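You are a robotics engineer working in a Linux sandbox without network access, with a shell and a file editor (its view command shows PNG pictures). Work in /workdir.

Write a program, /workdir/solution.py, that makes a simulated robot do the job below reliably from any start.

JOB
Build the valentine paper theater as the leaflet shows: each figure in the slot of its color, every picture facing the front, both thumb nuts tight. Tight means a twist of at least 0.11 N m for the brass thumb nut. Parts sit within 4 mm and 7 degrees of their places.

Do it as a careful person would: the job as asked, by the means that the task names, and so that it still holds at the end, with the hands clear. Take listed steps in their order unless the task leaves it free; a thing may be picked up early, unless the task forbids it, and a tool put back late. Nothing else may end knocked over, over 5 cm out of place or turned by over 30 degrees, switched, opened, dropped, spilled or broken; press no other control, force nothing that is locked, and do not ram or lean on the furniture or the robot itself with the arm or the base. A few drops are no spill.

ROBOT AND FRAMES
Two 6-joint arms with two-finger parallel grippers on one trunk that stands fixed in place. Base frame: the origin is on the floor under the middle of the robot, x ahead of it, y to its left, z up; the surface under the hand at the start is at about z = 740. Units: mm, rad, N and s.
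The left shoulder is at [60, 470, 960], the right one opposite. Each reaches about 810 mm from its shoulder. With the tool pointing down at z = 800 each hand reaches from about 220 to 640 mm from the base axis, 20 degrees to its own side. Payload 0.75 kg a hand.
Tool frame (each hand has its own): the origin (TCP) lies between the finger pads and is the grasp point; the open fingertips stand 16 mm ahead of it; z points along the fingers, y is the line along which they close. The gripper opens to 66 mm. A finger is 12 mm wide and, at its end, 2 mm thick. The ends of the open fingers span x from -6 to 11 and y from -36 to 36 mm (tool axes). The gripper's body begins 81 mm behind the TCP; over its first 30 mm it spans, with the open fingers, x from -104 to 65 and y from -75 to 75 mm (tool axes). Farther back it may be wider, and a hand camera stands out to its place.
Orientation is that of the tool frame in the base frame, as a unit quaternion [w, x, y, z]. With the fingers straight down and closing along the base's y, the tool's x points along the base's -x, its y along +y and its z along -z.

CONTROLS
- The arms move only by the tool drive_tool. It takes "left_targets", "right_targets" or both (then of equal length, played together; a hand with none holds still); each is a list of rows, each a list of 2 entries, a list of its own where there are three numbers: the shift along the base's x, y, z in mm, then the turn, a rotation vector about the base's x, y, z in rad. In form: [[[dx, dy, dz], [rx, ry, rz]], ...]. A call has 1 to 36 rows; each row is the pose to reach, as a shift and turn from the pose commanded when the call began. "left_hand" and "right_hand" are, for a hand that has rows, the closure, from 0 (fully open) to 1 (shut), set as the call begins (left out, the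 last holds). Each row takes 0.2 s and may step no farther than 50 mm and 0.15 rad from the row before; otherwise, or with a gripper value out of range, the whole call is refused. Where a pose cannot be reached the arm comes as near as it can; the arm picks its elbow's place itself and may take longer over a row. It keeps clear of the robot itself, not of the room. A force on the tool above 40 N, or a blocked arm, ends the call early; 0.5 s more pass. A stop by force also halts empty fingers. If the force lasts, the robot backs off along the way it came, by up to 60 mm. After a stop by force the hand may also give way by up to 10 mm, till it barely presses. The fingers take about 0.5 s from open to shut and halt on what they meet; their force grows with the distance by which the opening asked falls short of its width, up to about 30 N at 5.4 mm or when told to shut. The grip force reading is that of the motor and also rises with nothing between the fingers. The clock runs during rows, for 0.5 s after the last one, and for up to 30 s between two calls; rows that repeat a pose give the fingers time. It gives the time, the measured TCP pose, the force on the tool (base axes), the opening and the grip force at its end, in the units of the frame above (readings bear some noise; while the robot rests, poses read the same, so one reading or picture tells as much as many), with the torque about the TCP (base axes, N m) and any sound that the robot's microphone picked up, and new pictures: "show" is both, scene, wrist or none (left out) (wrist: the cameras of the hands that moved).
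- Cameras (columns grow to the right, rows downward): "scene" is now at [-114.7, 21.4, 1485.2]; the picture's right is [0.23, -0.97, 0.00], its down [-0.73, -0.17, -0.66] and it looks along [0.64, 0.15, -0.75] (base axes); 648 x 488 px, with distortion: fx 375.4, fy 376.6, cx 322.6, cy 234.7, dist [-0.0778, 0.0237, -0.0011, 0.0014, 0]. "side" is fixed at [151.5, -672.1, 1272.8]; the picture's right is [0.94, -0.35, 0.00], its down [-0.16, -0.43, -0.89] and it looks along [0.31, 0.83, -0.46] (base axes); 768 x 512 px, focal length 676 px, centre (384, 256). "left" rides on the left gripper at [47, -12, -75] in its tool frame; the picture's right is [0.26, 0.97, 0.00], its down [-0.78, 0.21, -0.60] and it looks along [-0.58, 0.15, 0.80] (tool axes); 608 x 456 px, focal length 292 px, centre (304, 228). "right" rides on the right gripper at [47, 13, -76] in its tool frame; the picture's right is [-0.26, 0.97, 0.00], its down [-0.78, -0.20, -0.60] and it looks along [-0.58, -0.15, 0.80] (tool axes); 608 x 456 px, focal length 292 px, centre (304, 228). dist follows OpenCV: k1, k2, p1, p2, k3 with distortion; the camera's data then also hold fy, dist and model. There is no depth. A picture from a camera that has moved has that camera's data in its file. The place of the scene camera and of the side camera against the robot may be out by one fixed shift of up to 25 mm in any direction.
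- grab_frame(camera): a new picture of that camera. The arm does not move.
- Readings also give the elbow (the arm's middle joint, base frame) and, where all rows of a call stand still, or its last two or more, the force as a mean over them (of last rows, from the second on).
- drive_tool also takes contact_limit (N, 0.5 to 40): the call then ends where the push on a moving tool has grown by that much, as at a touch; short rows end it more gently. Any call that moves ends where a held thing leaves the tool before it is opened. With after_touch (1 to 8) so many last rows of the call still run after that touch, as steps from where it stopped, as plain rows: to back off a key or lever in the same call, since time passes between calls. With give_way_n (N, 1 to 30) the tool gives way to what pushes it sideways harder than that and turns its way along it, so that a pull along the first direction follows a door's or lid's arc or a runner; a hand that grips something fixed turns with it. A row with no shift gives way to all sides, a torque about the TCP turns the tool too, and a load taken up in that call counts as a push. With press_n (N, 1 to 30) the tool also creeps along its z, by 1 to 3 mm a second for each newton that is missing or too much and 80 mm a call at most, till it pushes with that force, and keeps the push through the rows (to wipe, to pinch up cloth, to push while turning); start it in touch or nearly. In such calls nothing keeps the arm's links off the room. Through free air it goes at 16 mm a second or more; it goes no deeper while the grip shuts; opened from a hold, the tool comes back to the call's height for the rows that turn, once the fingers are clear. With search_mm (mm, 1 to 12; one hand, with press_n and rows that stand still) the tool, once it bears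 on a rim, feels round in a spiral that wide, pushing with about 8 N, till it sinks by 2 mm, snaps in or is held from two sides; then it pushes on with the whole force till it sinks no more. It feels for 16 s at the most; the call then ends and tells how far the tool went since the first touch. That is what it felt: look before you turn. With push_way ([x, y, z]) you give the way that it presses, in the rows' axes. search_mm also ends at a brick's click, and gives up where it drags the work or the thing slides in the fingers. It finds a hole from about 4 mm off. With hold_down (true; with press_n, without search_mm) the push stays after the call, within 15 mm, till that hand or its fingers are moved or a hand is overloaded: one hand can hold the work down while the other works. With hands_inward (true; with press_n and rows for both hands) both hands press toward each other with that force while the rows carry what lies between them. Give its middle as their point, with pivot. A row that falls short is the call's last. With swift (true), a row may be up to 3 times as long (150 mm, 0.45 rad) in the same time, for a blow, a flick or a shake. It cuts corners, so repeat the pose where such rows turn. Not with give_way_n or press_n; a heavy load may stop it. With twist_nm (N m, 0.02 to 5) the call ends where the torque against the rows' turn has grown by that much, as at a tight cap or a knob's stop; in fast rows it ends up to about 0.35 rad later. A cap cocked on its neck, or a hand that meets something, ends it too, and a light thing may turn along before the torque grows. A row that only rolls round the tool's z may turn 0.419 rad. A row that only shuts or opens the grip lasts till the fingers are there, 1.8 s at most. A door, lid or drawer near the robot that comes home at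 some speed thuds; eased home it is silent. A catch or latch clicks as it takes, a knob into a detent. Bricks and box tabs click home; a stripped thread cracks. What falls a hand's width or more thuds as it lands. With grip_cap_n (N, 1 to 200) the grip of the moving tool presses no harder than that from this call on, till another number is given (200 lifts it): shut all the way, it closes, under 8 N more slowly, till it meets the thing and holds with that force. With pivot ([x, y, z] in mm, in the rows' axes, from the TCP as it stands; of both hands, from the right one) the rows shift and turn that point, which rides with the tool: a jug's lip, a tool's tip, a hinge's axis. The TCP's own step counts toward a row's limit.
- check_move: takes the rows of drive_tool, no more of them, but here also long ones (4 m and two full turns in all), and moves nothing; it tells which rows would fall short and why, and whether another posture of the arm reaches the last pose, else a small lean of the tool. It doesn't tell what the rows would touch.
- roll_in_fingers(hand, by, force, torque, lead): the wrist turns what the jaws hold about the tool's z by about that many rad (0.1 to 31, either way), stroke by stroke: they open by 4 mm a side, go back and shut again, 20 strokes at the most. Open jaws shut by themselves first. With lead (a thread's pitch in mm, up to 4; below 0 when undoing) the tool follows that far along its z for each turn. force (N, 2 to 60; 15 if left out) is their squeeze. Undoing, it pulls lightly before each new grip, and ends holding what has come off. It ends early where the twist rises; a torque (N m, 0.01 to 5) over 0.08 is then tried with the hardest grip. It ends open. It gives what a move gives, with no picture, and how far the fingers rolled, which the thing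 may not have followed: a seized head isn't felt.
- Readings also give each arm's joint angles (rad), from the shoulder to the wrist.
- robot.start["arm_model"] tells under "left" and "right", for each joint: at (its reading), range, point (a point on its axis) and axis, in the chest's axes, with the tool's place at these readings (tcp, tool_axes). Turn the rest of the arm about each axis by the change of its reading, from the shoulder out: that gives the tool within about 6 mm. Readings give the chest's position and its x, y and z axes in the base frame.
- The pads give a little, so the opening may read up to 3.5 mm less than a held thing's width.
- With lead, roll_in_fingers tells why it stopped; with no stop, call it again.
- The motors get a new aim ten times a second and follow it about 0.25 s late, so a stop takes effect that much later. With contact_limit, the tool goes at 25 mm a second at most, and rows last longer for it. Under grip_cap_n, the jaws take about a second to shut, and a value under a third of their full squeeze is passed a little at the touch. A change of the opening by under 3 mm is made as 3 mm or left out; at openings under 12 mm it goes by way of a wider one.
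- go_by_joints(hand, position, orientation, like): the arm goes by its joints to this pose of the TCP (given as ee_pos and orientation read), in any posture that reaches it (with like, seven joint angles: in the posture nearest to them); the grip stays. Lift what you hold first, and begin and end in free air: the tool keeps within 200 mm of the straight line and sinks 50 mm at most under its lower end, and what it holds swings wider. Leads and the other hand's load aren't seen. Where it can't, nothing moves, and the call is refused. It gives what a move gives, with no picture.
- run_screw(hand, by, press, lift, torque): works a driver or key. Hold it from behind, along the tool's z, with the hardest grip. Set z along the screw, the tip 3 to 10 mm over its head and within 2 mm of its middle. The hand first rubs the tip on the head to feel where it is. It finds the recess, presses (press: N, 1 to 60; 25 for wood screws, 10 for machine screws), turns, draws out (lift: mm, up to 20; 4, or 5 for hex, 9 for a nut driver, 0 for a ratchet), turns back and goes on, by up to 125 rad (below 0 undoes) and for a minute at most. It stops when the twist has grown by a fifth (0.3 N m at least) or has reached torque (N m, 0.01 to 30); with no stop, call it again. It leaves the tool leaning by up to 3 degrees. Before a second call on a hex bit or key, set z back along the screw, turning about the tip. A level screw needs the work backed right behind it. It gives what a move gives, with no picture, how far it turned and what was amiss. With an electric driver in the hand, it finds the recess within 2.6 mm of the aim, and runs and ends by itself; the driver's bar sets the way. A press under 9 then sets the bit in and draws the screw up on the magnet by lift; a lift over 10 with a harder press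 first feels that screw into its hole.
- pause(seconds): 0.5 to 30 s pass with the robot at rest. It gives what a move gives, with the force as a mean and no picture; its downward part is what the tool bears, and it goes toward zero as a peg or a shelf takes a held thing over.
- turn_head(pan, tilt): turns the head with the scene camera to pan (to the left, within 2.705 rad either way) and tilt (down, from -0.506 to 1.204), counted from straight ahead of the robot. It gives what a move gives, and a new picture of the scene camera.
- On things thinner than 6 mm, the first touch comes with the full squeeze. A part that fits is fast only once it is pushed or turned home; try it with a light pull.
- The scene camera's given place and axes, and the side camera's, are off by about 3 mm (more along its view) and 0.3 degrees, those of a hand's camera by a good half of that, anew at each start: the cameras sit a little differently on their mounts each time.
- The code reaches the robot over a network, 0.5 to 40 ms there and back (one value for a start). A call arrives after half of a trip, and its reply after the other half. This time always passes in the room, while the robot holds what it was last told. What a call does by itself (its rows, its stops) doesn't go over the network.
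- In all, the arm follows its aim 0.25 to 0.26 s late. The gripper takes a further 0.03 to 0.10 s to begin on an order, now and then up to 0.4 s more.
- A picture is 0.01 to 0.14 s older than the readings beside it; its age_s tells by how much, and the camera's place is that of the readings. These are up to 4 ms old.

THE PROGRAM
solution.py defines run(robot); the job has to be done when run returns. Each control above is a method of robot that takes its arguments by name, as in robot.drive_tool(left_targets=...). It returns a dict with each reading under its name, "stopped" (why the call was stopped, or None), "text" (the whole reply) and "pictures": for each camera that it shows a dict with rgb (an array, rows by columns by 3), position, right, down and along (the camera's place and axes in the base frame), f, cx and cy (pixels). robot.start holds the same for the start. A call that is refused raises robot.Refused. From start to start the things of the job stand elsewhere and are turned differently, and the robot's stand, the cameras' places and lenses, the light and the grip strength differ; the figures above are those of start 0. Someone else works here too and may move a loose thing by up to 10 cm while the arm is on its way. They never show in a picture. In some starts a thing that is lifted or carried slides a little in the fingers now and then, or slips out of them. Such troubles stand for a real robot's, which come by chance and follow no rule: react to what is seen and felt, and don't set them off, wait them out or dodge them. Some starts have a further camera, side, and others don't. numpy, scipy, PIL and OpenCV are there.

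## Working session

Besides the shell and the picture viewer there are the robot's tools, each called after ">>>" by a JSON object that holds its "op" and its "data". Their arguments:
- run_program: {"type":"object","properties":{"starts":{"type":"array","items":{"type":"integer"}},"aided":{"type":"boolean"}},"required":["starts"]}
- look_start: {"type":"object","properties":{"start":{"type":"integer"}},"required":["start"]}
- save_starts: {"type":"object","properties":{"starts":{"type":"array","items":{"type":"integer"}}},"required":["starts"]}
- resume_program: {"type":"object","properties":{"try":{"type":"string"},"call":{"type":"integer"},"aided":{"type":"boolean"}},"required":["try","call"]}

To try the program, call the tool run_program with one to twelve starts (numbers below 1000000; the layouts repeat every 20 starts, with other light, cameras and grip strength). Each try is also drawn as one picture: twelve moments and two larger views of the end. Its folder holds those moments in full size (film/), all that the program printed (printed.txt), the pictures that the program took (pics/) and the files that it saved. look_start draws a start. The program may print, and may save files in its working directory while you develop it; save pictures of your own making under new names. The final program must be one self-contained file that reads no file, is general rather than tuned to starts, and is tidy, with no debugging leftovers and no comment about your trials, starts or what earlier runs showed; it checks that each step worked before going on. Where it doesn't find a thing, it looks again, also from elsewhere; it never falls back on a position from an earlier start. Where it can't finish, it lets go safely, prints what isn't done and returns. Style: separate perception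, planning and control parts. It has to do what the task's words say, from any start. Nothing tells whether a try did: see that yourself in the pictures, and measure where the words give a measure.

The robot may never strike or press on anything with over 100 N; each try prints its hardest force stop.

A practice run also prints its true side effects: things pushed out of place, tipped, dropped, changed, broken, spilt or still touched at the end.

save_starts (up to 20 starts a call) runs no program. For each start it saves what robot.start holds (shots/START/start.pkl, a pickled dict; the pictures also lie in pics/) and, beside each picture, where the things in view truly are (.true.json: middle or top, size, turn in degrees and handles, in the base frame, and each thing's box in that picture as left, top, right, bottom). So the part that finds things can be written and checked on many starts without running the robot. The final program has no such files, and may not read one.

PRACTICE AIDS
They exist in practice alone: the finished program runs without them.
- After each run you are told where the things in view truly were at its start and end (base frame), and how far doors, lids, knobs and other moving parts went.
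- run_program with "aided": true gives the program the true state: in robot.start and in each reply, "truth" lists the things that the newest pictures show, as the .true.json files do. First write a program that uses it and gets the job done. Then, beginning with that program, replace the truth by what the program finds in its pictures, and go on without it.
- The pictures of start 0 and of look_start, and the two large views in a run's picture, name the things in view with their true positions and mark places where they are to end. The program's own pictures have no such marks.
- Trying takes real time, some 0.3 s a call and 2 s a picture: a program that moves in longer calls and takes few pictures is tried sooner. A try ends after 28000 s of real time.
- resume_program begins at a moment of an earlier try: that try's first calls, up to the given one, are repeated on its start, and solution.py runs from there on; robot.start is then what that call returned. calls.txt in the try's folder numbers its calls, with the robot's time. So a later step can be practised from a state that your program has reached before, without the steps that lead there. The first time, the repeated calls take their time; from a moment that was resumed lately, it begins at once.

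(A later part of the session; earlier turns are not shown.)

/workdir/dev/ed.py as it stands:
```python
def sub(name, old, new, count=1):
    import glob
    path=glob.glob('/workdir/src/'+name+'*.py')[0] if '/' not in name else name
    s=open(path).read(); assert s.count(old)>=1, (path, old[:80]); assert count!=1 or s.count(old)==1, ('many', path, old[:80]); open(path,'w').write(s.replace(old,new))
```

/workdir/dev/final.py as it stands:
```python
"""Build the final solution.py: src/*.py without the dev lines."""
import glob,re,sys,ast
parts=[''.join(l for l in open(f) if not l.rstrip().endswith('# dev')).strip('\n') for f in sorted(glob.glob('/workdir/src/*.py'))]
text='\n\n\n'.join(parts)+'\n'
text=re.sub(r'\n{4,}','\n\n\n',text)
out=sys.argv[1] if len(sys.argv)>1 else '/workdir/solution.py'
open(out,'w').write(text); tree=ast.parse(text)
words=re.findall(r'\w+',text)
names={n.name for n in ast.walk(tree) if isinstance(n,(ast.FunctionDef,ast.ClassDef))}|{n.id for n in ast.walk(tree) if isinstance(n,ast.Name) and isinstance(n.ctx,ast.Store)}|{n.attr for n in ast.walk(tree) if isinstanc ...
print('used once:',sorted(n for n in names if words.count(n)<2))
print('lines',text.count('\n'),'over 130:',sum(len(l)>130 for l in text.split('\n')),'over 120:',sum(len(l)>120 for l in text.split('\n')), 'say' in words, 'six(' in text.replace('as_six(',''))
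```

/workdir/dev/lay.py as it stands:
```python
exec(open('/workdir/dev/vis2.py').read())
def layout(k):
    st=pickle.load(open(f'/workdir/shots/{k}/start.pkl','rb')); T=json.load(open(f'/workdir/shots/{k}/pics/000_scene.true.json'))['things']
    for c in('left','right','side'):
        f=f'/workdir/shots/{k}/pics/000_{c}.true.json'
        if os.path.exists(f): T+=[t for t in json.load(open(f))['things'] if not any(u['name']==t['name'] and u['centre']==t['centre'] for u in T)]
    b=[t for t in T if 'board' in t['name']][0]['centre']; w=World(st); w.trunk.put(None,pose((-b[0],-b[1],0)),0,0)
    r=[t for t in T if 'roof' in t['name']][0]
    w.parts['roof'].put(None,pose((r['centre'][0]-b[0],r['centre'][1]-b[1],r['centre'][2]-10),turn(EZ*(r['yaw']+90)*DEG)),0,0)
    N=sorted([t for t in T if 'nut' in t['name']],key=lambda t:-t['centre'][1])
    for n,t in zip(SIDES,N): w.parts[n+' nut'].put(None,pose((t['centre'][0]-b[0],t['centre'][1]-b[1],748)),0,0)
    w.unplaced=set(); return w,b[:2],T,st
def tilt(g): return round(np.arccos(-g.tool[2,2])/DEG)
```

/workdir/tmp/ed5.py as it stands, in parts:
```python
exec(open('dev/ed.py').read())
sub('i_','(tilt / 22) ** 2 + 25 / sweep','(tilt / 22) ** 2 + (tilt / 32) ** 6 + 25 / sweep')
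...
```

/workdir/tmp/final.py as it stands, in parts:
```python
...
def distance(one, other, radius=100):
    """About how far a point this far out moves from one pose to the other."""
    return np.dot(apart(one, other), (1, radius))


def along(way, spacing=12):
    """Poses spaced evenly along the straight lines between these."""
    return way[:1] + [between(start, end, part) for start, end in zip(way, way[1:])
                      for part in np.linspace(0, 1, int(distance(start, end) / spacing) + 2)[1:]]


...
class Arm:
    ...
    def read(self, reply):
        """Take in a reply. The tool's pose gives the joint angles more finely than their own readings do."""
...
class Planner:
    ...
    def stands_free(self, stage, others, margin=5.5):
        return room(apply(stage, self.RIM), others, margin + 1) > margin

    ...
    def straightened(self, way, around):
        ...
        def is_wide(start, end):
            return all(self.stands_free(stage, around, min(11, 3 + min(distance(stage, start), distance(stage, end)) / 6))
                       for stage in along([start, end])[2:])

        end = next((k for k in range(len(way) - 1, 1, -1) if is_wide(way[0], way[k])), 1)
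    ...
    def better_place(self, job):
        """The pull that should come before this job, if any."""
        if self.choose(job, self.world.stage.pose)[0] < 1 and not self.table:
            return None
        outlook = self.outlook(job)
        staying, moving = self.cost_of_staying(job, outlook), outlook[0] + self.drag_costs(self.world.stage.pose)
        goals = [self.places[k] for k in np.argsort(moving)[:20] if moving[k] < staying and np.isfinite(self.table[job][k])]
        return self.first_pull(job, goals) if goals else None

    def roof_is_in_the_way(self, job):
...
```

```bash
cd /workdir && cat src/k_skills.py
```

```text
# ============================================================================
# Control: taking a part, setting it in, screwing a nut down, pulling the stage
# ============================================================================

class SlotSearch:
    """Where a slot is likeliest to be against where it is seen, given the spots at which a part did not go in."""

    def __init__(self):
        self.spots = np.stack(np.meshgrid(*[np.arange(-3, 3.1, 0.15)] * 2, indexing="ij"), -1)
        self.weight = np.exp(-(self.spots ** 2).sum(-1) / 1.5) + 0.03

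    def missed_at(self, spot):
        self.weight *= 1 - 0.75 * np.exp(-((self.spots - spot) ** 2).sum(-1) / 0.9)

    def best(self):
        return self.spots.reshape(-1, 2)[np.argmax(cv2.GaussianBlur(self.weight, (0, 0), 4))]


def shows(body, looks, least=0.25):
    """Whether one of these looks found the body where it is believed to be. Shiny things match more by chance."""
    return max(agreement({body: seen[body]}) for seen in looks) > max(least, 0.34 * body.shape.shiny)


class Handling:
    """One part on its way from where it lies to its seat."""

    PRESS = 4.5

    def __init__(self, crew, job, grip):
        self.world, self.planner = crew.world, crew.planner
        self.job, self.grip, self.part, self.arm = job, grip, job.part, grip.arm
        self.hand, self.watcher = crew.hands[grip.arm], crew.hands[crew.world.other(grip.arm)]
        self.offset, self.origin, self.taken_at = np.zeros(3), job.part.pose, grip.arm.pose

    @property
    def pads(self):
        return self.arm.pose @ pose(PAD)

    def take(self, like=0.0, skew=0):
        """Grip the part, in one of its like turns and so many degrees askew, and lift it clear."""
        part, hand, job = self.part, self.hand, self.job
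        part.rename(pose(rotation=turn(EZ * like)))
        local = askew(self.grip.tool, skew)
        doubt = Doubt(part, (5, 5, 2), (4, 4, 5)) if job.turns > 1 else Doubt(part, 3 if job.lies() else 1, 3)
        self.watcher.park()
        hand.order_opening(job.open)
        hand.travel(part.pose @ local @ pose(-EZ * APPROACH))
        for gap in (APPROACH / 2, 0):
            seen = hand.look(doubt)
            say('  approach', part.name, np.round(seen[part], 2), agreement(seen))  # dev
            if not shows(part, [seen], 0.35 if job.turns > 1 else 0.2):
                if job.may_lie:
                    self.world.lose(part)
                raise Trouble("the %s is not where it was seen" % part.name)
            hand.glide(part.pose @ local @ pose(-EZ * gap), pace=8, free=gap > 0)
        hand.settle(part.pose @ local)
        hand.open_to(0)
        say('  closed', self.arm.opening, six(inverse(local) @ inverse(part.pose) @ self.arm.pose), self.arm.force)  # dev
        if not self.holds(slack=16 * abs(skew) * DEG):
            hand.open_to(job.open)
            raise Trouble("the fingers did not get the " + part.name)
        self.origin, self.taken_at = part.pose, self.arm.pose
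        self.lie_in_pads()
        for rise in (25, 12, 12):
            if self.arm.pose[2, 3] < self.taken_at[2, 3] + 18:
                hand.glide(shifted(hand.aim, EZ * rise), pace=6)
                say('  lifted', (self.arm.pose - self.taken_at)[:3, 3], self.arm.opening, self.arm.force)  # dev
        self.check_hold()

    def holds(self, slack=0.0):
        tolerance = 1 + self.job.shut / 12
        return -tolerance < self.arm.opening - self.job.shut < tolerance + slack

    def check_hold(self):
        if not self.holds():
            raise Trouble("the %s left the fingers" % self.part.name)

    def note_loss(self):
        """The part has left the fingers. Right over its seat or stand it may have dropped in, as a look will tell."""
        job, part = self.job, self.part
        if np.linalg.norm(self.error()[:2]) < 4:
            part.put(job.base, job.seat_on_base @ pose(EZ * job.thread), *job.play)
        elif job.turns == 1 and not job.may_lie and np.linalg.norm((self.arm.pose - self.taken_at)[:2, 3]) < 15:
            part.put(None, self.origin, 0.5, 1.5)
        else:
            self.world.lose(part)

    def lie_in_pads(self):
        """The pads turn the part into their plane; in that plane it stays where they met it."""
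        planned = inverse(self.grip.tool @ pose(PAD))
        off = as_six(inverse(self.pads) @ self.part.pose @ inverse(planned)) * (1, 0, 1, 0, 1, 0)
        self.part.put(self.arm, pose(PAD) @ step(off) @ planned, 0, 0)
        self.part.loosen((0.7, 0.15, 0.7), (0.4, 0.4 if self.grip.sweep else 1.2, 0.4), self.pads)

    def tool_for(self, height, aside=(0, 0)):
        """The aim that puts the part this high over its seat."""
        return self.job.seat_pose() @ pose(np.r_[aside, height] + self.offset) @ inverse(self.part.state)

    def error(self):
        return (inverse(self.job.seat_pose()) @ self.part.pose)[:3, 3]

    def measure(self, unrest=1.0):
        """Look at the held part and the theater with both hands' cameras."""
        self.check_hold()
        stage, tilt = self.world.stage, 0 if self.grip.sweep else 1
        self.part.loosen(unrest * np.array((0.25, 0.05, 0.25)), unrest * tilt * np.array((0.1, 0.7, 0.1)), self.pads)
        stage.loosen((0.4, 0.4, 0), (0, 0, 0.3))
        doubts = Doubt(stage, (4, 4, 0), (0, 0, 3)), Doubt(self.part, (3, 0, 3), (0, 6 * tilt, 0), self.pads)
        looks = [hand.look(*doubts) for hand in (self.watcher, self.hand)]
        theater = [agreement({body: seen[body] for body in seen if body.rides_on(stage)}) for seen in looks]
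        say('  measure', six(inverse(self.job.seat_pose()) @ self.part.pose), 'grip', six(self.part.state @ self.grip.tool), 'F', self.arm.force, *[np.round(s[self.part], 2) for s in looks], *theater)  # dev
        if max(theater) < 0.3:
            raise Trouble("the stage is not where it was seen")

    def bring(self):
        """Carry the part over its seat, and set the other hand to watch."""
        job, world = self.job, self.world
        self.offset = np.zeros(3)
        self.hand.travel(self.tool_for(job.depth + HOVER))
        self.check_hold()
        seated = self.tool_for(0)
        tools = [shifted(seated, EZ * height) for height in (0, job.depth / 2, job.depth + HOVER)]
        tools.append(seated @ pose(-EZ * APPROACH))
        busy = np.concatenate([arm_points(self.arm, tool, job.loose) for tool in tools])
        screen = arm_points(self.arm, self.tool_for(job.depth + 3), job.shut)
        mouth = apply(job.seat_pose(), (0, 0, job.depth + 4))
        self.watcher.watch(mouth, world.stage.pose[:3, :3] @ job.facing, busy, screen)
        self.measure(2)

    def lower(self, goal, aim, aside):
        """Lower the part to this height over its seat, unless something holds it up."""
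        while self.error()[2] > goal and self.error()[2] - aim < self.PRESS and aim > goal - self.PRESS:
            inside = self.job.depth - self.error()[2]
            aim -= np.clip(min(inside, aim - goal + 2), 2.5, 25)
            self.hand.glide(self.tool_for(aim, aside), pace=4)
            if inside > 15:
                self.offset[:2] -= 0.5 * (self.error()[:2] - aside)
            say('     lower', aim, self.error(), self.arm.force)  # dev
        return aim

    def insert(self):
        """Dip the part at its slot until it goes in, and push it home."""
        job, hand, search = self.job, self.hand, SlotSearch()
        hand.glide(self.tool_for(job.depth + 5), pace=4, free=True)
        self.measure()
        self.offset -= 0.6 * (self.error() - EZ * (job.depth + 5))
        for attempt in range(18):
            aside, aim = search.best(), job.depth - 3.5
            way_up = [shifted(hand.aim, EZ * (job.depth + 9 - self.error()[2])), self.tool_for(job.depth + 4, aside)]
            hand.glide(*way_up[:2 * attempt], self.tool_for(aim, aside), pace=3)
            say('    peck', aside, self.error() - EZ * job.depth, self.arm.force)  # dev
            if self.error()[2] < job.depth - 0.8 or attempt % 3 == 0:
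                aim = self.lower(job.depth - 2.5, aim, aside)
            if self.error()[2] < job.depth - 2.5:
                goal = max(job.thread, self.planner.fit(job, self.grip)[1]) + 0.3
                self.lower(goal, aim, aside)
                self.measure()
                if self.error()[2] < goal + (2.5 if job.thread else 4.5):
                    return
                say('    NOT HOME')  # dev
            elif attempt % 2 == 0 or job.drop:
                self.measure()
            search.missed_at(self.error()[:2])
            self.offset[:2] -= 0.5 * (self.error()[:2] - aside)
        raise Trouble("the %s does not go in" % self.part.name)

    def let_go(self):
        """Open the fingers, draw them back, and check that the part sits."""
        job, hand, part = self.job, self.hand, self.part
        pressed = self.arm.pose[2, 3] - hand.aim[2, 3] + self.offset[2]
        if pressed > 2:
            hand.glide(shifted(hand.aim, EZ * min(pressed - 1, self.PRESS)))
        hand.open_to(job.loose)
        part.put(job.base, job.seat_on_base, *job.play)
        self.world.stage.loosen((0.7, 0.7, 0), (0, 0, 0.5))
        hand.back_off()
        doubts = Doubt(self.world.stage, (4, 4, 0), (0, 0, 3)), job.doubt()
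        looks = [one.look(*doubts) for one in (self.watcher, hand)]
        say('  left', six(inverse(job.seat_pose()) @ part.pose), *[np.round(s[part], 2) for s in looks], 'stage', six(self.world.stage.pose))  # dev
        if not (job.sits() and shows(part, looks)):
            raise Trouble("the %s does not sit at its place" % part.name)

    def put_down(self, place):
        """Set the part down off the stage."""
        hand, over = self.hand, shifted(place, EZ * 20) @ inverse(self.part.state)
        self.watcher.park()
        hand.travel(over)
        hand.settle(over, 1.5)
        self.check_hold()
        hand.glide(shifted(hand.aim, -EZ * 21.5), pace=4)
        hand.open_to(self.job.open)
        self.part.put(None, place, (2, 2, 0.3), (0.3, 0.3, 2))
        hand.back_off()
        hand.look(Doubt(self.part, (5, 5, 2), 4))
        say('  put down', six(self.part.pose))  # dev


class Screwing:
    """Turns a nut down its stud, stroke by stroke, until the twist of two strokes on end shows that it is tight."""

    PITCH, SEATING, TIGHT, MOST_TURNS = 1.0, 0.08, 0.2, 12

    def __init__(self, handling):
        self.world, self.job, self.grip, self.hand = handling.world, handling.job, handling.grip, handling.hand
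        self.arm, self.nut, self.watcher = self.hand.arm, handling.part, handling.watcher
        self.angle, self.turns, self.running = 0.0, 0.0, [0.07]
        self.height = self.job.thread if self.nut.parent is self.arm else handling.error()[2]

    def tool_at(self, angle):
        return self.job.seat_pose() @ pose(EZ * 1.5, turn(EZ * angle)) @ self.grip.tool

    def stroke(self, near_seat):
        """Grip and turn clockwise to the sweep's end, in short strides near the seat. Tells whether it got tight."""
        hand, start, end = self.hand, self.angle, -self.grip.sweep
        held, axis, firm = hand.aim, self.job.seat_pose()[:3, 3], 0
        free_turn = (self.height - 0.5) / self.PITCH * 2 * np.pi
        trace = []  # dev
        hand.order_opening(0)
        while self.angle > end + DEG and firm < 2:
            stride = 7 * DEG if near_seat else max(18 * DEG, free_turn - (start - self.angle))
            stride = min(stride, self.angle - end)
            angles = np.linspace(self.angle, self.angle - stride, int(stride / (33 * DEG)) + 2)[1:]
            press = 3 if near_seat else 1
            tools = [shifted(turned(held, EZ * (angle - start), axis), -EZ * press) for angle in angles]
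            hand.glide(*tools, pace=35, wait=2 * (self.angle == start))
            self.angle -= stride
            if abs(self.arm.opening - self.job.shut) > 3:
                raise Trouble("the fingers did not get the " + self.nut.name)
            twist = self.arm.twist / self.arm.pose[2, 2]
            extra = twist - np.median(self.running[-20:])
            trace.append((twist, *(inverse(held) @ turned(self.arm.pose, EZ * (start - self.angle), axis) @ pose(PAD))[:3, 3] - PAD))  # dev
            firm = firm + 1 if extra > self.TIGHT else 0
            near_seat = near_seat or extra > self.SEATING and free_turn < 2 * np.pi
            if extra < self.SEATING:
                self.running.append(twist)
        self.turns += (start - self.angle) / (2 * np.pi)
        self.height = max(0.0, self.height - self.PITCH * (start - self.angle) / (2 * np.pi))
        say('    stroke', self.turns, 'height', self.height, np.array(trace)[:, 0], 'off', np.abs(np.array(trace)[:, 1:]).max(0).round(1), self.arm.opening, self.arm.force)  # dev
        return firm > 0

    def release(self, twisted):
        """A hard twist may have turned the theater about the stud."""
        self.leave_on_stud()
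        self.world.stage.loosen((1, 1, 0), (0, 0, 5 if twisted else 0.7), self.job.seat_pose())
        if twisted:
            self.hand.open_to(self.job.loose)
            self.look()
        else:
            self.hand.order_opening(self.job.loose)

    def leave_on_stud(self):
        self.nut.put(self.job.base, self.job.seat_on_base @ pose(EZ * self.height), (0.2, 0.2, 0.7), 0)

    def look(self):
        seen = self.hand.look(Doubt(self.world.stage, (6, 6, 0), (0, 0, 10), self.job.seat_pose()))
        height = (inverse(self.job.seat_pose()) @ self.nut.pose)[2, 3]
        say('    nut', height, np.round(seen[self.nut], 2), agreement(seen), 'stage', six(self.world.stage.pose))  # dev
        if not shows(self.nut, [seen]):
            raise Trouble("the %s is not on its stud" % self.nut.name)
        self.height = min(self.height, height + 0.2)

    def sweep_back(self, looking):
        hand, sweep = self.hand, self.grip.sweep
        count = int((sweep + 4 * DEG - self.angle) / (33 * DEG)) + 2
        tools = [self.tool_at(angle) for angle in np.linspace(self.angle, sweep + 4 * DEG, count)[1:]]
        hand.glide(*tools, *[self.tool_at(sweep)] * (not looking), pace=35, wait=2)
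        if looking:
            self.look()
            hand.glide(self.tool_at(sweep), pace=10, free=True)
        hand.settle(self.tool_at(sweep), 1.5, 2)
        say('     back', (hand.aim - self.tool_at(sweep))[:3, 3], (self.arm.pose - self.tool_at(sweep))[:3, 3], (self.arm.joints - hand.aimed) * 1e3, hand.way)  # dev
        self.angle = sweep

    def come_back(self):
        """Bring the open hand round a nut that is on its stud already."""
        self.hand.order_opening(self.job.open)
        self.hand.travel(self.tool_at(0) @ pose(-EZ * APPROACH))
        self.look()
        self.hand.glide(self.tool_at(0), pace=8)
        self.hand.settle(self.tool_at(0))

    def run(self):
        self.watcher.park()
        if self.nut.parent is self.arm:
            self.leave_on_stud()
        else:
            self.come_back()
        tight, looked_at = False, -1.0
        while self.turns < self.MOST_TURNS:
            before, tight = tight, self.stroke(near_seat=tight)
            self.release(tight)
            if tight and before:
                return
            looking = self.turns > looked_at + 0.7
            looked_at = self.turns if looking else looked_at
            self.sweep_back(looking)
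        raise Trouble("the %s does not get tight" % self.nut.name)


class Pulling:
    """Takes the stage by its rim or a wall and slides it over the mat."""

    LEG = 32.0

    def __init__(self, crew, grip):
        self.crew, self.world, self.stage, self.grip = crew, crew.world, crew.world.stage, grip
        self.hand, by_rim = crew.hands[grip.arm], grip.tool[2, 3] < 15
        self.doubt, self.width = Doubt(self.stage, (5, 5, 0), (0, 0, 5)), 16 if by_rim else 21
        self.away = pose(EZ * APPROACH) @ grip.tool if by_rim else grip.tool @ pose(-EZ * APPROACH)

    def on_stage(self, tool):
        return inverse(self.stage.pose) @ tool

    def take_hold(self):
        hand, stage, near = self.hand, self.stage, between(self.grip.tool, self.away, 0.3)
        self.crew.hands[self.world.other(hand.arm)].park()
        hand.order_opening(self.width)
        hand.travel(stage.pose @ self.away)
        if not shows(stage, [hand.look(self.doubt)]):
            raise Trouble("the stage is not where it was seen")
        for _ in range(4):
            hand.glide(stage.pose @ near, pace=6)
            hand.look(self.doubt)
            hand.settle(stage.pose @ near, 0.8)
            hand.glide(shifted(hand.aim, (stage.pose @ self.grip.tool - hand.arm.pose)[:3, 3]), pace=4)
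            say('  at handle', six(inverse(stage.pose @ self.grip.tool) @ hand.arm.pose), hand.arm.force)  # dev
            if apart(self.on_stage(hand.arm.pose), self.grip.tool)[0] < 3:
                break
        hand.open_to(0)
        say('  gripped', hand.arm.opening)  # dev
        return abs(hand.arm.opening - 11) < 2.5

    def leg(self, goal):
        """Pull toward a pose near by, with the aim as far ahead as it has had to be so far, and see where that led."""
        hand, stage = self.hand, self.stage
        held, aim = self.on_stage(hand.arm.pose), self.on_stage(hand.aim)
        hand.glide(*[place @ aim for place in along([stage.pose, goal])[1:]], pace=7)
        self.world.slide_stage(hand.arm.pose @ inverse(held), hand.arm.pose[:3, 3])
        hand.look(self.doubt)
        say('  pulled', six(inverse(goal) @ stage.pose), 'lead', (hand.aim - hand.arm.pose)[:3, 3], 'slip', six(inverse(self.grip.tool) @ self.on_stage(hand.arm.pose)), hand.arm.force, hand.arm.opening)  # dev

    def strained(self):
        """Whether the stage hangs on something, or is working its way out of the fingers."""
        hand = self.hand
        slip, twist = apart(self.on_stage(hand.arm.pose), self.grip.tool)
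        return np.linalg.norm((hand.aim - hand.arm.pose)[:2, 3]) > 16 or slip > 8 or twist > 13 * DEG

    def run(self, way):
        hand, stage = self.hand, self.stage
        gripped = self.take_hold()
        goals = along([stage.pose] + way, self.LEG)[1:] + way[-1:] * 2
        while gripped and goals and not self.strained():
            goal = goals.pop(0)
            off = distance(stage.pose, goal)
            if off > 6:
                self.leg(between(stage.pose, goal, min(0.9, 1.3 * self.LEG / off)))
        hand.glide(pose(EZ * (hand.aim[2, 3] - hand.arm.pose[2, 3])) @ hand.arm.pose)
        hand.open_to(self.width + 4 * (self.width > 16))
        stage.loosen((1, 1, 0), (0, 0, 1))
        hand.glide(stage.pose @ self.away, pace=6)
        hand.look(self.doubt)
        self.crew.look_from_head(self.doubt)
        say('  stage at', six(stage.pose), 'trunk', six(self.world.trunk.pose))  # dev
        if not gripped:
            raise Trouble("the fingers did not get the stage")
```

```bash
cd /workdir && cat src/j_hand.py dev/e_bush.py dev/e_from.py
```

```text
# ============================================================================
# Control: moving one soft arm to true poses
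# ============================================================================

class Lag:
    """How far each joint rests from its command: a bias, a sag under weight, and friction against its last way."""

    def __init__(self):
        self.terms = np.array([[1, 1.5, 0, 0, 0, 0], [0, 2.5, 3.3, 13, 5, 0],
                               [3.5, 2.5, 3, 2.3, 1.6, 3.3], [0, 1.4, 1.7, 0, 0, 0]]).T * 1e-3
        spread = np.array([[1, 2, 2, 1, 1, 1], [0, 0.7, 1, 6, 6, 0],
                           [2, 2, 2, 1.5, 1.5, 2], [0, 0.7, 0.8, 2, 2, 0]]).T * 1e-3
        self.covariance = spread[:, :, None] ** 2 * np.eye(4)

    @staticmethod
    def factors(weight, way):
        return np.c_[np.ones(6), weight, -way, -way * np.abs(weight)]

    def of(self, weight, way):
        return (self.terms * self.factors(weight, way)).sum(1)

    def learn(self, weight, way, seen, moved):
        factors = self.factors(weight, way)
        self.covariance[:, 0, 0] += 0.0003 ** 2
        along = np.einsum("jab,jb->ja", self.covariance, factors)
        gain = along / ((along * factors).sum(1) + 0.002 ** 2)[:, None] * moved[:, None]
        self.terms += gain * np.clip(seen - self.of(weight, way), -0.01, 0.01)[:, None]
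        self.covariance -= gain[:, :, None] * along[:, None, :]


def eased(count):
    """The parts of a move at which its rows end: even steps, and shorter ones at the end."""
    return np.r_[np.arange(1, count), count - 0.35, count - 0.1, count] / count


class Hand:
    ROW_SHIFT, ROW_TURN, ROWS = 48.0, 0.145, 36

    def __init__(self, robot, world, name):
        self.robot, self.world, self.name, self.arm = robot, world, name, world.arms[name]
        self.lag, self.way, self.grip_order = Lag(), np.zeros(6), {}
        self.aimed = self.arm.joints.copy()
        self.command = self.command_for(self.aimed, self.way)

    @property
    def aim(self):
        return self.arm.pose_at(self.aimed)

    def command_for(self, joints, way):
        return chain(self.arm.side, joints - self.lag.of(weight_on(self.arm.side, joints), way))[0]

    def take_in(self, reply):
        for arm in self.world.arms.values():
            arm.read(reply)
        return reply

    def synchronise(self):
        """Go to the present place by an absolute command, so that the robot's command is known exactly."""
        self.aimed, self.way = self.arm.joints.copy(), np.zeros(6)
        self.command = self.command_for(self.aimed, self.way)
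        x, y, z, w = Rotation.from_matrix(self.command[:3, :3]).as_quat()
        try:
            self.take_in(self.robot.go_by_joints(hand=self.name, position=self.command[:3, 3].tolist(),
                                                 orientation=[w, x, y, z], like=np.insert(self.aimed, 2, 0).tolist()))
        except self.robot.Refused:
            self.command = self.arm.reading

    def send(self, commands):
        """Play commanded poses as rows, in as many calls as they need."""
        rows, last = [], self.command
        options, self.grip_order = self.grip_order, {}
        for command in commands:
            shift, angle = apart(last, command)
            count = int(max(shift / self.ROW_SHIFT, angle / self.ROW_TURN)) + 1
            rows += [between(last, command, (k + 1) / count) for k in range(count)]
            last = command
        for part in np.array_split(np.array(rows), (len(rows) - 1) // self.ROWS + 1):
            options[self.name + "_targets"] = [[(row[:3, 3] - self.command[:3, 3]).tolist(),
                                                turn_vector(row @ inverse(self.command)).tolist()] for row in part]
            reply = self.take_in(self.robot.drive_tool(**options))
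            self.command = part[-1]
            if reply["stopped"] or "out of reach" in reply["text"]:
                say('STOP', self.name, reply["stopped"], reply["text"][:300])  # dev
                self.world.arm_gap += 20 * ("other arm" in reply["text"])
                self.synchronise()
                raise Trouble("the %s arm stopped: %s" % (self.name, reply["stopped"] or "out of reach"))

    def follow(self, path, free):
        """Drive through joint angles, given as they should read."""
        commands, before = [], self.arm.joints
        for joints in path:
            self.way = np.clip(self.way + (joints - self.aimed) / 0.0005, -1, 1)
            self.aimed = joints
            commands.append(self.command_for(joints, self.way))
        self.send(commands)
        if free:
            self.lag.learn(self.arm.weight, self.way, self.arm.joints - joints_for(self.arm.side, self.command),
                           (self.arm.joints - before) * self.way > 0.002)

    def swing(self, tool):
        """Go to a pose with all joints turning evenly."""
        start, end = self.aimed, self.arm.joints_to_reach(tool)
        count = int(max(np.abs(end - start) * (600, 600, 450, 300, 300, 300)) / 40) + 1
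        self.follow([start + (end - start) * part for part in eased(count)], True)

    def glide(self, *tools, pace=20.0, free=False, wait=0):
        """Go through poses along straight lines, by so many mm a row, after so many rows at rest."""
        path = [self.aimed] * wait
        for start, end in zip((self.aim,) + tools, tools):
            shift, angle = apart(start, end)
            count = int(max(shift, angle * 250) / pace) + 1
            parts = eased(count) if end is tools[-1] else np.arange(1, count + 1) / count
            path += [self.arm.joints_to_reach(between(start, end, part)) for part in parts]
        self.follow(path, free)

    def travel(self, tool):
        """Go to a pose over whatever is in between."""
        if distance(self.aim, tool, 200) < 8:
            return self.glide(tool)
        over_start, over_goal = route(self.world, self.arm, self.aim, tool)
        if apart(self.aim, over_start)[0] > 1:
            self.glide(over_start, free=True)
        self.swing(over_goal)
        if apart(over_goal, tool)[0] > 1:
            self.glide(tool, free=True)

    def park(self):
        rest = self.world.trunk.pose @ pose((250, self.arm.side * 340, 1050), DOWN)
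        if apart(self.aim, rest)[0] > 15:
            self.travel(rest)

    def watch(self, target, normal, busy, screen):
        """Go to the best place to look at a target from, if there is one."""
        for tool in islice(viewpoints(self.world, self.arm, target, normal, busy, screen), 6):
            say('  lookout', (tool @ self.arm.camera.state)[:3, 3] - target)  # dev
            self.order_opening(66)
            with suppress(NoWay):
                return self.travel(tool)

    def settle(self, tool, tolerance=1.0, tries=3):
        """Shift the aim by what is still missing."""
        for _ in range(tries):
            missing = tool[:3, 3] - self.arm.pose[:3, 3]
            if np.linalg.norm(missing) < tolerance:
                break
            self.glide(shifted(self.aim, 0.7 * missing))

    def back_off(self):
        self.glide(self.aim @ pose(-EZ * APPROACH), pace=8)

    def order_opening(self, width):
        """The fingers go to this width as the next move begins."""
        self.grip_order = {self.name + "_hand": float(np.clip(1 - width / 66, 0, 1))}

    def open_to(self, width):
        self.order_opening(width)
        self.send([self.command] * 3)

    def picture(self):
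        return View(self.robot.grab_frame(camera=self.name)["pictures"][self.name], self.arm.camera)

    def look(self, *doubts):
        return self.world.see(self.picture(), *doubts)




def experiment(robot):
    import os
    crew = Crew(robot); P = crew.planner
    job = next(j for j in P.jobs if j.may_lie); P.jobs.remove(job); P.jobs.insert(0, job)
    del P.jobs[1:]; others = [j for j in leaflet(crew.world) if not j.may_lie]; P.jobs += others; P.roof = next(j for j in others if j.part.name == 'roof')
    P.better_place = lambda job: None
    rng = np.random.default_rng(int(abs(robot.start['left_ee_pos'][0]) * 10 + robot.start['pictures']['scene']['rgb'].sum() % 1000))
    crew.persist(crew.survey)
    left = [int(os.environ.get('ROUNDS', 2))]; bring = Handling.bring

    def dropping(self):
        if left[0] <= 0 or REC.time > 260: return bring(self)
        left[0] -= 1; h = rng.uniform(15, 120); say('DROP from', h)
        self.hand.travel(shifted(job.stand, EZ * h) @ inverse(self.part.state)); self.hand.open_to(66); self.world.lose(self.part)
        raise Trouble('dropped')
    Handling.bring = dropping
    take = Handling.take
    def limited(self, *a):
        if REC.time > 480: raise SystemError('time')
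        take(self, *a)
    Handling.take = limited
    Crew.TRIES = 6
    try: crew.persist(crew.do, job); print('BUSH IN')
    except Trouble: print('GAVE UP')
    except SystemError: print('TIME')


def experiment(robot):
    import os
    N, M = eval(os.environ.get('SPAN', '0,99'))
    crew = Crew(robot)
    for job in crew.planner.jobs[:N]:
        job.part.put(job.base, job.seat_on_base, *job.play); crew.world.unplaced.discard(job.part); crew.done.append(job)
    crew.persist(crew.survey)
    home = crew.world.stage.pose
    for job in crew.planner.jobs[N:M]:
        if REC.time > float(os.environ.get('LIMIT', 2600)): return say('TIME LIMIT')
        try:
            crew.persist(crew.do, job)
        except Trouble as trouble:
            print('GAVE UP', job.part.name); say('GAVE UP', job.part.name)
            try: crew.persist(crew.finish)
            except Trouble: pass
    for action in (lambda: crew.put_stage_back(home), crew.finish):
        try: crew.persist(action)
        except Trouble: pass
    missing = [job.part.name for job in crew.planner.jobs if job not in crew.done]
    print("Not done: " + ", ".join(missing) if missing else "The theater is built.")
```

```bash
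cd /workdir && cat > tmp/e1.py <<'EOF'
exec(open('dev/ed.py').read())
sub('i_', '''            return all(self.stands_free(stage, around, min(11, 3 + min(distance(stage, start), distance(stage, end)) / 6))
                       for stage in along([start, end])[2:])
''', '''            gone = [(stage, min(distance(stage, start), distance(stage, end))) for stage in along([start, end])[2:]]
            return all(self.stands_free(stage, around, min(11, 3 + far / 6)) for stage, far in gone)
''')
sub('i_', '''        goals = [self.places[k] for k in np.argsort(moving)[:20] if moving[k] < staying and np.isfinite(self.table[job][k])]
''', '''        goals = [self.places[k] for k in np.argsort(moving)[:20]
                 if moving[k] < staying and np.isfinite(self.table[job][k])]
''')
EOF
python3 tmp/e1.py; python3 dev/final.py tmp/final.py; cat dev/fake.py
```

```text
used once: []
lines 2420 over 130: 0 over 120: 0 False False
"""python dev/fake.py LAYOUT [events]: run solution.py on a crude stand-in robot. events: dict as text."""
import sys,os,runpy,copy
exec(open('/workdir/dev/lay.py').read())
K=int(sys.argv[1]); EV=eval(sys.argv[2]) if len(sys.argv)>2 else {}
rng=np.random.default_rng(EV.get('seed',K))
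class Fake:
    class Refused(Exception): pass
    def __init__(s):
        s.w,b,T,st=layout(K%20); w=s.w; s.t=0; s.jobs={j.part:j for j in leaflet(w)}; s.lag=Lag(); s.A={}; s.warned=set(); s.calls=0
        for n,a in w.arms.items():
            a.state[3:9]=rng.normal(size=6)*np.array([15,12,12,45,30,45])*1e-3; a.state[:3]=rng.normal(size=3)*2
            s.A[n]=dict(cmd=a.reading.copy(),q=a.joints.copy(),cq=a.joints.copy(),way=np.zeros(6),open=66.,held=None,twist=0.,wind=0.)
        for p in w.parts.values(): p.shape.shiny=False
        s.cams={n:given_pose(p) for n,p in st['pictures'].items()}; s.lens={n:{k:p[k] for k in('f','cx','cy')} for n,p in st['pictures'].items()}
        s.size={n:p['rgb'].shape for n,p in st['pictures'].items()}; s.mount={n:a.camera.state.copy() for n,a in w.arms.items()}
        for a in w.arms.values(): a.camera.state=a.camera.state@step(rng.normal(size=6)*six_spreads(1,0.15))
        s.headtrue=w.trunk.pose@shifted(s.cams['scene'],rng.normal(size=3)*10); s.engaged={}; s.thread={}; s.tight={}; s.lifts={}
        for j in list(s.jobs.values())[:eval(os.environ.get('SPAN','0,99'))[0]]: j.part.put(j.base,j.seat_on_base,0,0)
        s.start=s.reply(); s.start['pictures']={n:s.picture(n) for n in('scene','left','right')}
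    def picture(s,n):
        w=s.w; drawn=w.drawn(); given=s.cams['scene'] if n=='scene' else chain(w.arms[n].side,s.A[n]['q'])[0]@s.mount[n]
        if n!='scene':
            for f,side in zip(w.fingers,(1,-1)): f.put(w.arms[n],pose((0,side*s.A[n]['open']/2,0)),0,0)
            drawn=drawn+w.fingers
        v=View(dict(rgb=np.zeros(s.size[n],np.uint8),**s.lens[n]),Cam(s.headtrue if n=='scene' else w.arms[n].camera.pose))
        v.f*=2; v.centre=v.centre*2+0.5; v.width*=2; v.height*=2
        d=Drawing(v,drawn); im=cv2.resize(d.colours.astype(np.float32)[d.face],None,fx=.5,fy=.5,interpolation=cv2.INTER_AREA)
        im=np.clip(cv2.GaussianBlur(im,(0,0),0.6)+rng.normal(size=im.shape)*2,0,255).astype(np.uint8)
        return dict(rgb=im,position=given[:3,3],right=given[:3,0],down=given[:3,1],along=given[:3,2],**s.lens[n])
    def reply(s,text=''):
        r=dict(stopped=None,text=text,time=s.t,pictures={}); s.calls+=1
        for n,A in s.A.items():
            p=chain(SIDES[n],A['q'])[0]; x,y,z,ww=Rotation.from_matrix(p[:3,:3]).as_quat()
            r.update({n+'_ee_pos':p[:3,3].round(1),n+'_orientation':[ww,x,y,z],n+'_joint angles':np.insert(A['q'],2,0).round(3),n+'_gripper_width':A['open'],n+'_force':[0,0,0],n+'_ft_torque':np.array([0,0,A['twist']+rng.normal()*0.025])})
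        return r
    def grab_frame(s,camera): return dict(pictures={camera:s.picture(camera)})
    def turn_head(s,pan,tilt): return dict(s.reply(),pictures={'scene':s.picture('scene')})
    def go_by_joints(s,hand,position,orientation,like):
        ww,x,y,z=orientation; s.row(hand,pose(position,Rotation.from_quat([x,y,z,ww]).as_matrix())); s.t+=2; return s.reply()
    def setq(s,n,q):
        a=s.w.arms[n]; s.A[n]['q']=a.joints=q; a.weight=weight_on(a.side,q); a.posed=None
    def force_pose(s,n,tool): s.setq(n,s.w.arms[n].joints_to_reach(tool))
    def warn(s,*a):
        if a[:3] not in s.warned: s.warned.add(a[:3]); print('  FAKE call',s.calls,*a,flush=True)
    def row(s,n,cmd):
        A,w=s.A[n],s.w; a=w.arms[n]; before=a.pose; cq=joints_for(a.side,cmd)
        if np.linalg.norm(cmd[:3,3]-cmd[:3,2]*HAND-SHOULDER*(1,a.side,1))>605.5 or (cq<JOINT_LOW).any() or (cq>JOINT_HIGH).any(): s.warn('REACH',n,s.calls,cq); return False
        if np.abs(cq-A['cq']).max()>0.7: s.warn('JUMP',n,s.calls,cq-A['cq'])
        moved=np.abs(cq-A['cq']).max()>1e-6
        A['way']=np.clip(A['way']+(cq-A['cq'])/0.004,-1,1); A['cq'],A['cmd']=cq,cmd
        if moved:
            wt=weight_on(a.side,cq); jit=rng.normal(size=6)*0.0006; s.setq(n,np.clip(A['q'],cq+s.lag.of(wt,np.ones(6))+jit,cq+s.lag.of(wt,-np.ones(6))+jit))
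        p=A['held']; A['twist']=0.
        if p is w.stage:
            S=a.pose@A['rel']; w.stage.state=pose((*S[:2,3],STAGE_TOP),turn(EZ*heading(S)))
            if not Planner.stands_free(Planner,w.stage.pose,[w.board]+[q for q in w.parts.values() if q.parent is None],0): s.warn('STAGE HITS','','')
        elif p is not None and p in s.thread:
            d=-heading(a.pose@inverse(before)); j=s.jobs[p]; A['twist']=0.07
            s.thread[p]-=d/2/np.pi
            if s.thread[p]<0: A['wind']=min(A['wind']-s.thread[p]*2*np.pi*0.76,0.42); s.thread[p]=0; A['twist']+=A['wind']; s.tight[p.name]=round(A['wind'],2)
            p.state=j.seat_on_base@pose(EZ*s.thread[p])
            off=np.linalg.norm((apply(a.pose,PAD)-p.pose[:3,3])[:2])
            if off>7: s.warn('NUT OFF',n,'',off)
        elif p is not None:
            j=s.jobs[p]; like=min((pose(rotation=turn(EZ*2*np.pi*k/j.turns)) for k in range(j.turns)),key=lambda l:apart(p.pose@l,j.seat_pose())[1]); E=inverse(j.seat_pose())@p.pose@like; e=E[:3,3]
            if np.linalg.norm(e[:2])<10 and e[2]<j.depth:
                if not s.engaged.get(p) and np.abs(e[:2]).max()<(1.5 if j.turns>1 else 0.7): s.engaged[p]=True
                fix=np.r_[-e[:2],max(0,j.thread-e[2])] if s.engaged.get(p) else EZ*(j.depth-e[2])
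                s.force_pose(n,shifted(a.pose,j.seat_pose()[:3,:3]@fix))
            elif e[2]>j.depth+3 or np.linalg.norm(e[:2])>10: s.engaged[p]=False
            if p.name in EV.get('slide',{}) and p.pose[2,3]>A['z0']+20: p.state=pose(PAD)@step(np.array(EV['slide'].pop(p.name))*(1,1,1,DEG,DEG,DEG))@pose(-PAD)@p.state; s.warn('SLIDE',p.name,'')
            if p.name in EV.get('drop',{}) and p.pose[2,3]>A['z0']+20:
                s.warn('DROP',p.name,''); A['held']=None; A['open']=0.; p.put(None,eval(EV['drop'].pop(p.name)),0,0)
        for name in list(EV.get('move',{})):
            b=w.stage if name=='stage' else w.parts[name]
            if np.linalg.norm(b.pose[:3,3]-a.pose[:3,3])<EV['move'][name][3]:
                x,y,yaw,_=EV['move'].pop(name); b.state=shifted(turned(b.state,EZ*yaw*DEG),(x,y,0)); s.warn('MOVE',name,'')
        pts=arm_points(a,a.pose,A['open']); carried=A['held'] if A['held'] is not w.stage and A['held'] not in s.thread else None
        for b in w.drawn():
            if b is not A['held'] and not (A['held'] is w.stage and b.rides_on(w.stage)):
                r=room(pts,[b],1)
                if r<-1 and not (b is w.stage and A['open']<17 and r>-7): s.warn('TOUCH',n,b.name,round(r,1))
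                if carried and not s.engaged.get(carried) and carried.pose[2,3]>A['z0']+16 and room(load_points(carried,carried.pose),[b],1)<-2 and apart(carried.pose,s.jobs[carried].seat_pose())[0]>s.jobs[carried].depth+3: s.warn('LOAD',carried.name,b.name)
        o=w.other(a); d=cKDTree(arm_points(o,o.pose,s.A[o.name]['open'])).query(pts,distance_upper_bound=12)[0].min()
        if d<10: s.warn('ARMS','','',d)
        return True
    def grip(s,n,width):
        A,w=s.A[n],s.w; a=w.arms[n]; p=A['held']
        if p is not None and width>A['open']:
            A['held']=None; A['wind']=0
            if p is not w.stage and p not in s.thread:
                j=s.jobs[p]
                if s.engaged.get(p): p.put(j.base,j.seat_on_base@pose(EZ*(j.thread or EV.get('stuck',{}).pop(p.name,0))),0,0); s.thread.update({p:6.2} if j.thread else {})
                else: p.put(None,p.pose,0,0); print('  FAKE let go',p.name,six(p.pose))
        if A['held'] is None and width<A['open']:
            line=apply(a.pose,[PAD+EY*y+(dx,0,dz) for y in np.arange(-A['open']/2,A['open']/2,0.5) for dx,dz in((0,0),(0,4),(0,7.5))])
            for p in list(w.parts.values())[::-1]+[w.stage]:
                if room(line,[p],1)<0.3 and width<1:
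                    j=s.jobs.get(p); by_stage=p is w.stage or (p.name.endswith('wall') and p.parent is w.stage and a.pose[2,3]<850)
                    A['open']=11.3 if by_stage else j.shut; A['held']=w.stage if by_stage else p; A['z0']=p.pose[2,3]; A['rel']=inverse(a.pose)@w.stage.pose
                    if not by_stage and p not in s.thread:
                        L=inverse(a.pose)@p.pose; ax=min([x*sg for x in np.eye(3) for sg in(1,-1)] if not j.thread else [turn(EZ*k*np.pi/90)[0] for k in range(180)],key=lambda x:-(L[:3,:3]@x)[1]); d=L[:3,:3]@ax
                        L=pose(PAD,turn(np.cross(d,EY)))@pose(-PAD)@L; L[1,3]=0; s.engaged[p]=p.parent is not None; p.put(a,L,0,0)
                    return
        if A['held'] is None: A['open']=width
    def drive_tool(s,**kw):
        text=''
        for n,A in s.A.items():
            if n+'_targets' not in kw: continue
            rows=kw[n+'_targets']; assert 1<=len(rows)<=36; base=A['cmd'].copy(); last=base; p=A['held']
            if p is not None and p is not s.w.stage and s.jobs[p].thread and s.engaged.get(p) and p not in s.thread and abs(rows[-1][1][2])>0.1:
                s.thread[p]=6.2; p.put(s.jobs[p].base,s.jobs[p].seat_on_base@pose(EZ*6.2),0,0)
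            if n+'_hand' in kw: s.grip(n,66*(1-kw[n+'_hand']))
            for sh,rv in rows:
                c=pose(base[:3,3]+sh,turn(np.array(rv))@base[:3,:3]); d=apart(last,c); last=c; assert d[0]<=50 and d[1]<=0.15,d
                s.t+=0.2
                if not s.row(n,c): text='out of reach'; break
        s.t+=0.5; return s.reply(text)
d=f'/workdir/tmp/fake{K}'+os.environ.get('TAG',''); os.makedirs(d,exist_ok=True); os.chdir(d)
F=Fake(); g=runpy.run_path('/workdir/solution.py'); g['run'](F)
print('layout',K,'calls',F.calls,'time',round(F.t),'not seated:',[p.name for p,j in F.jobs.items() if p.parent is not j.base or not j.sits()],F.tight,'stage',six(F.w.stage.pose),'cpu',round(time.process_time()))
import resource;print('rss',resource.getrusage(0).ru_maxrss//1024)
```

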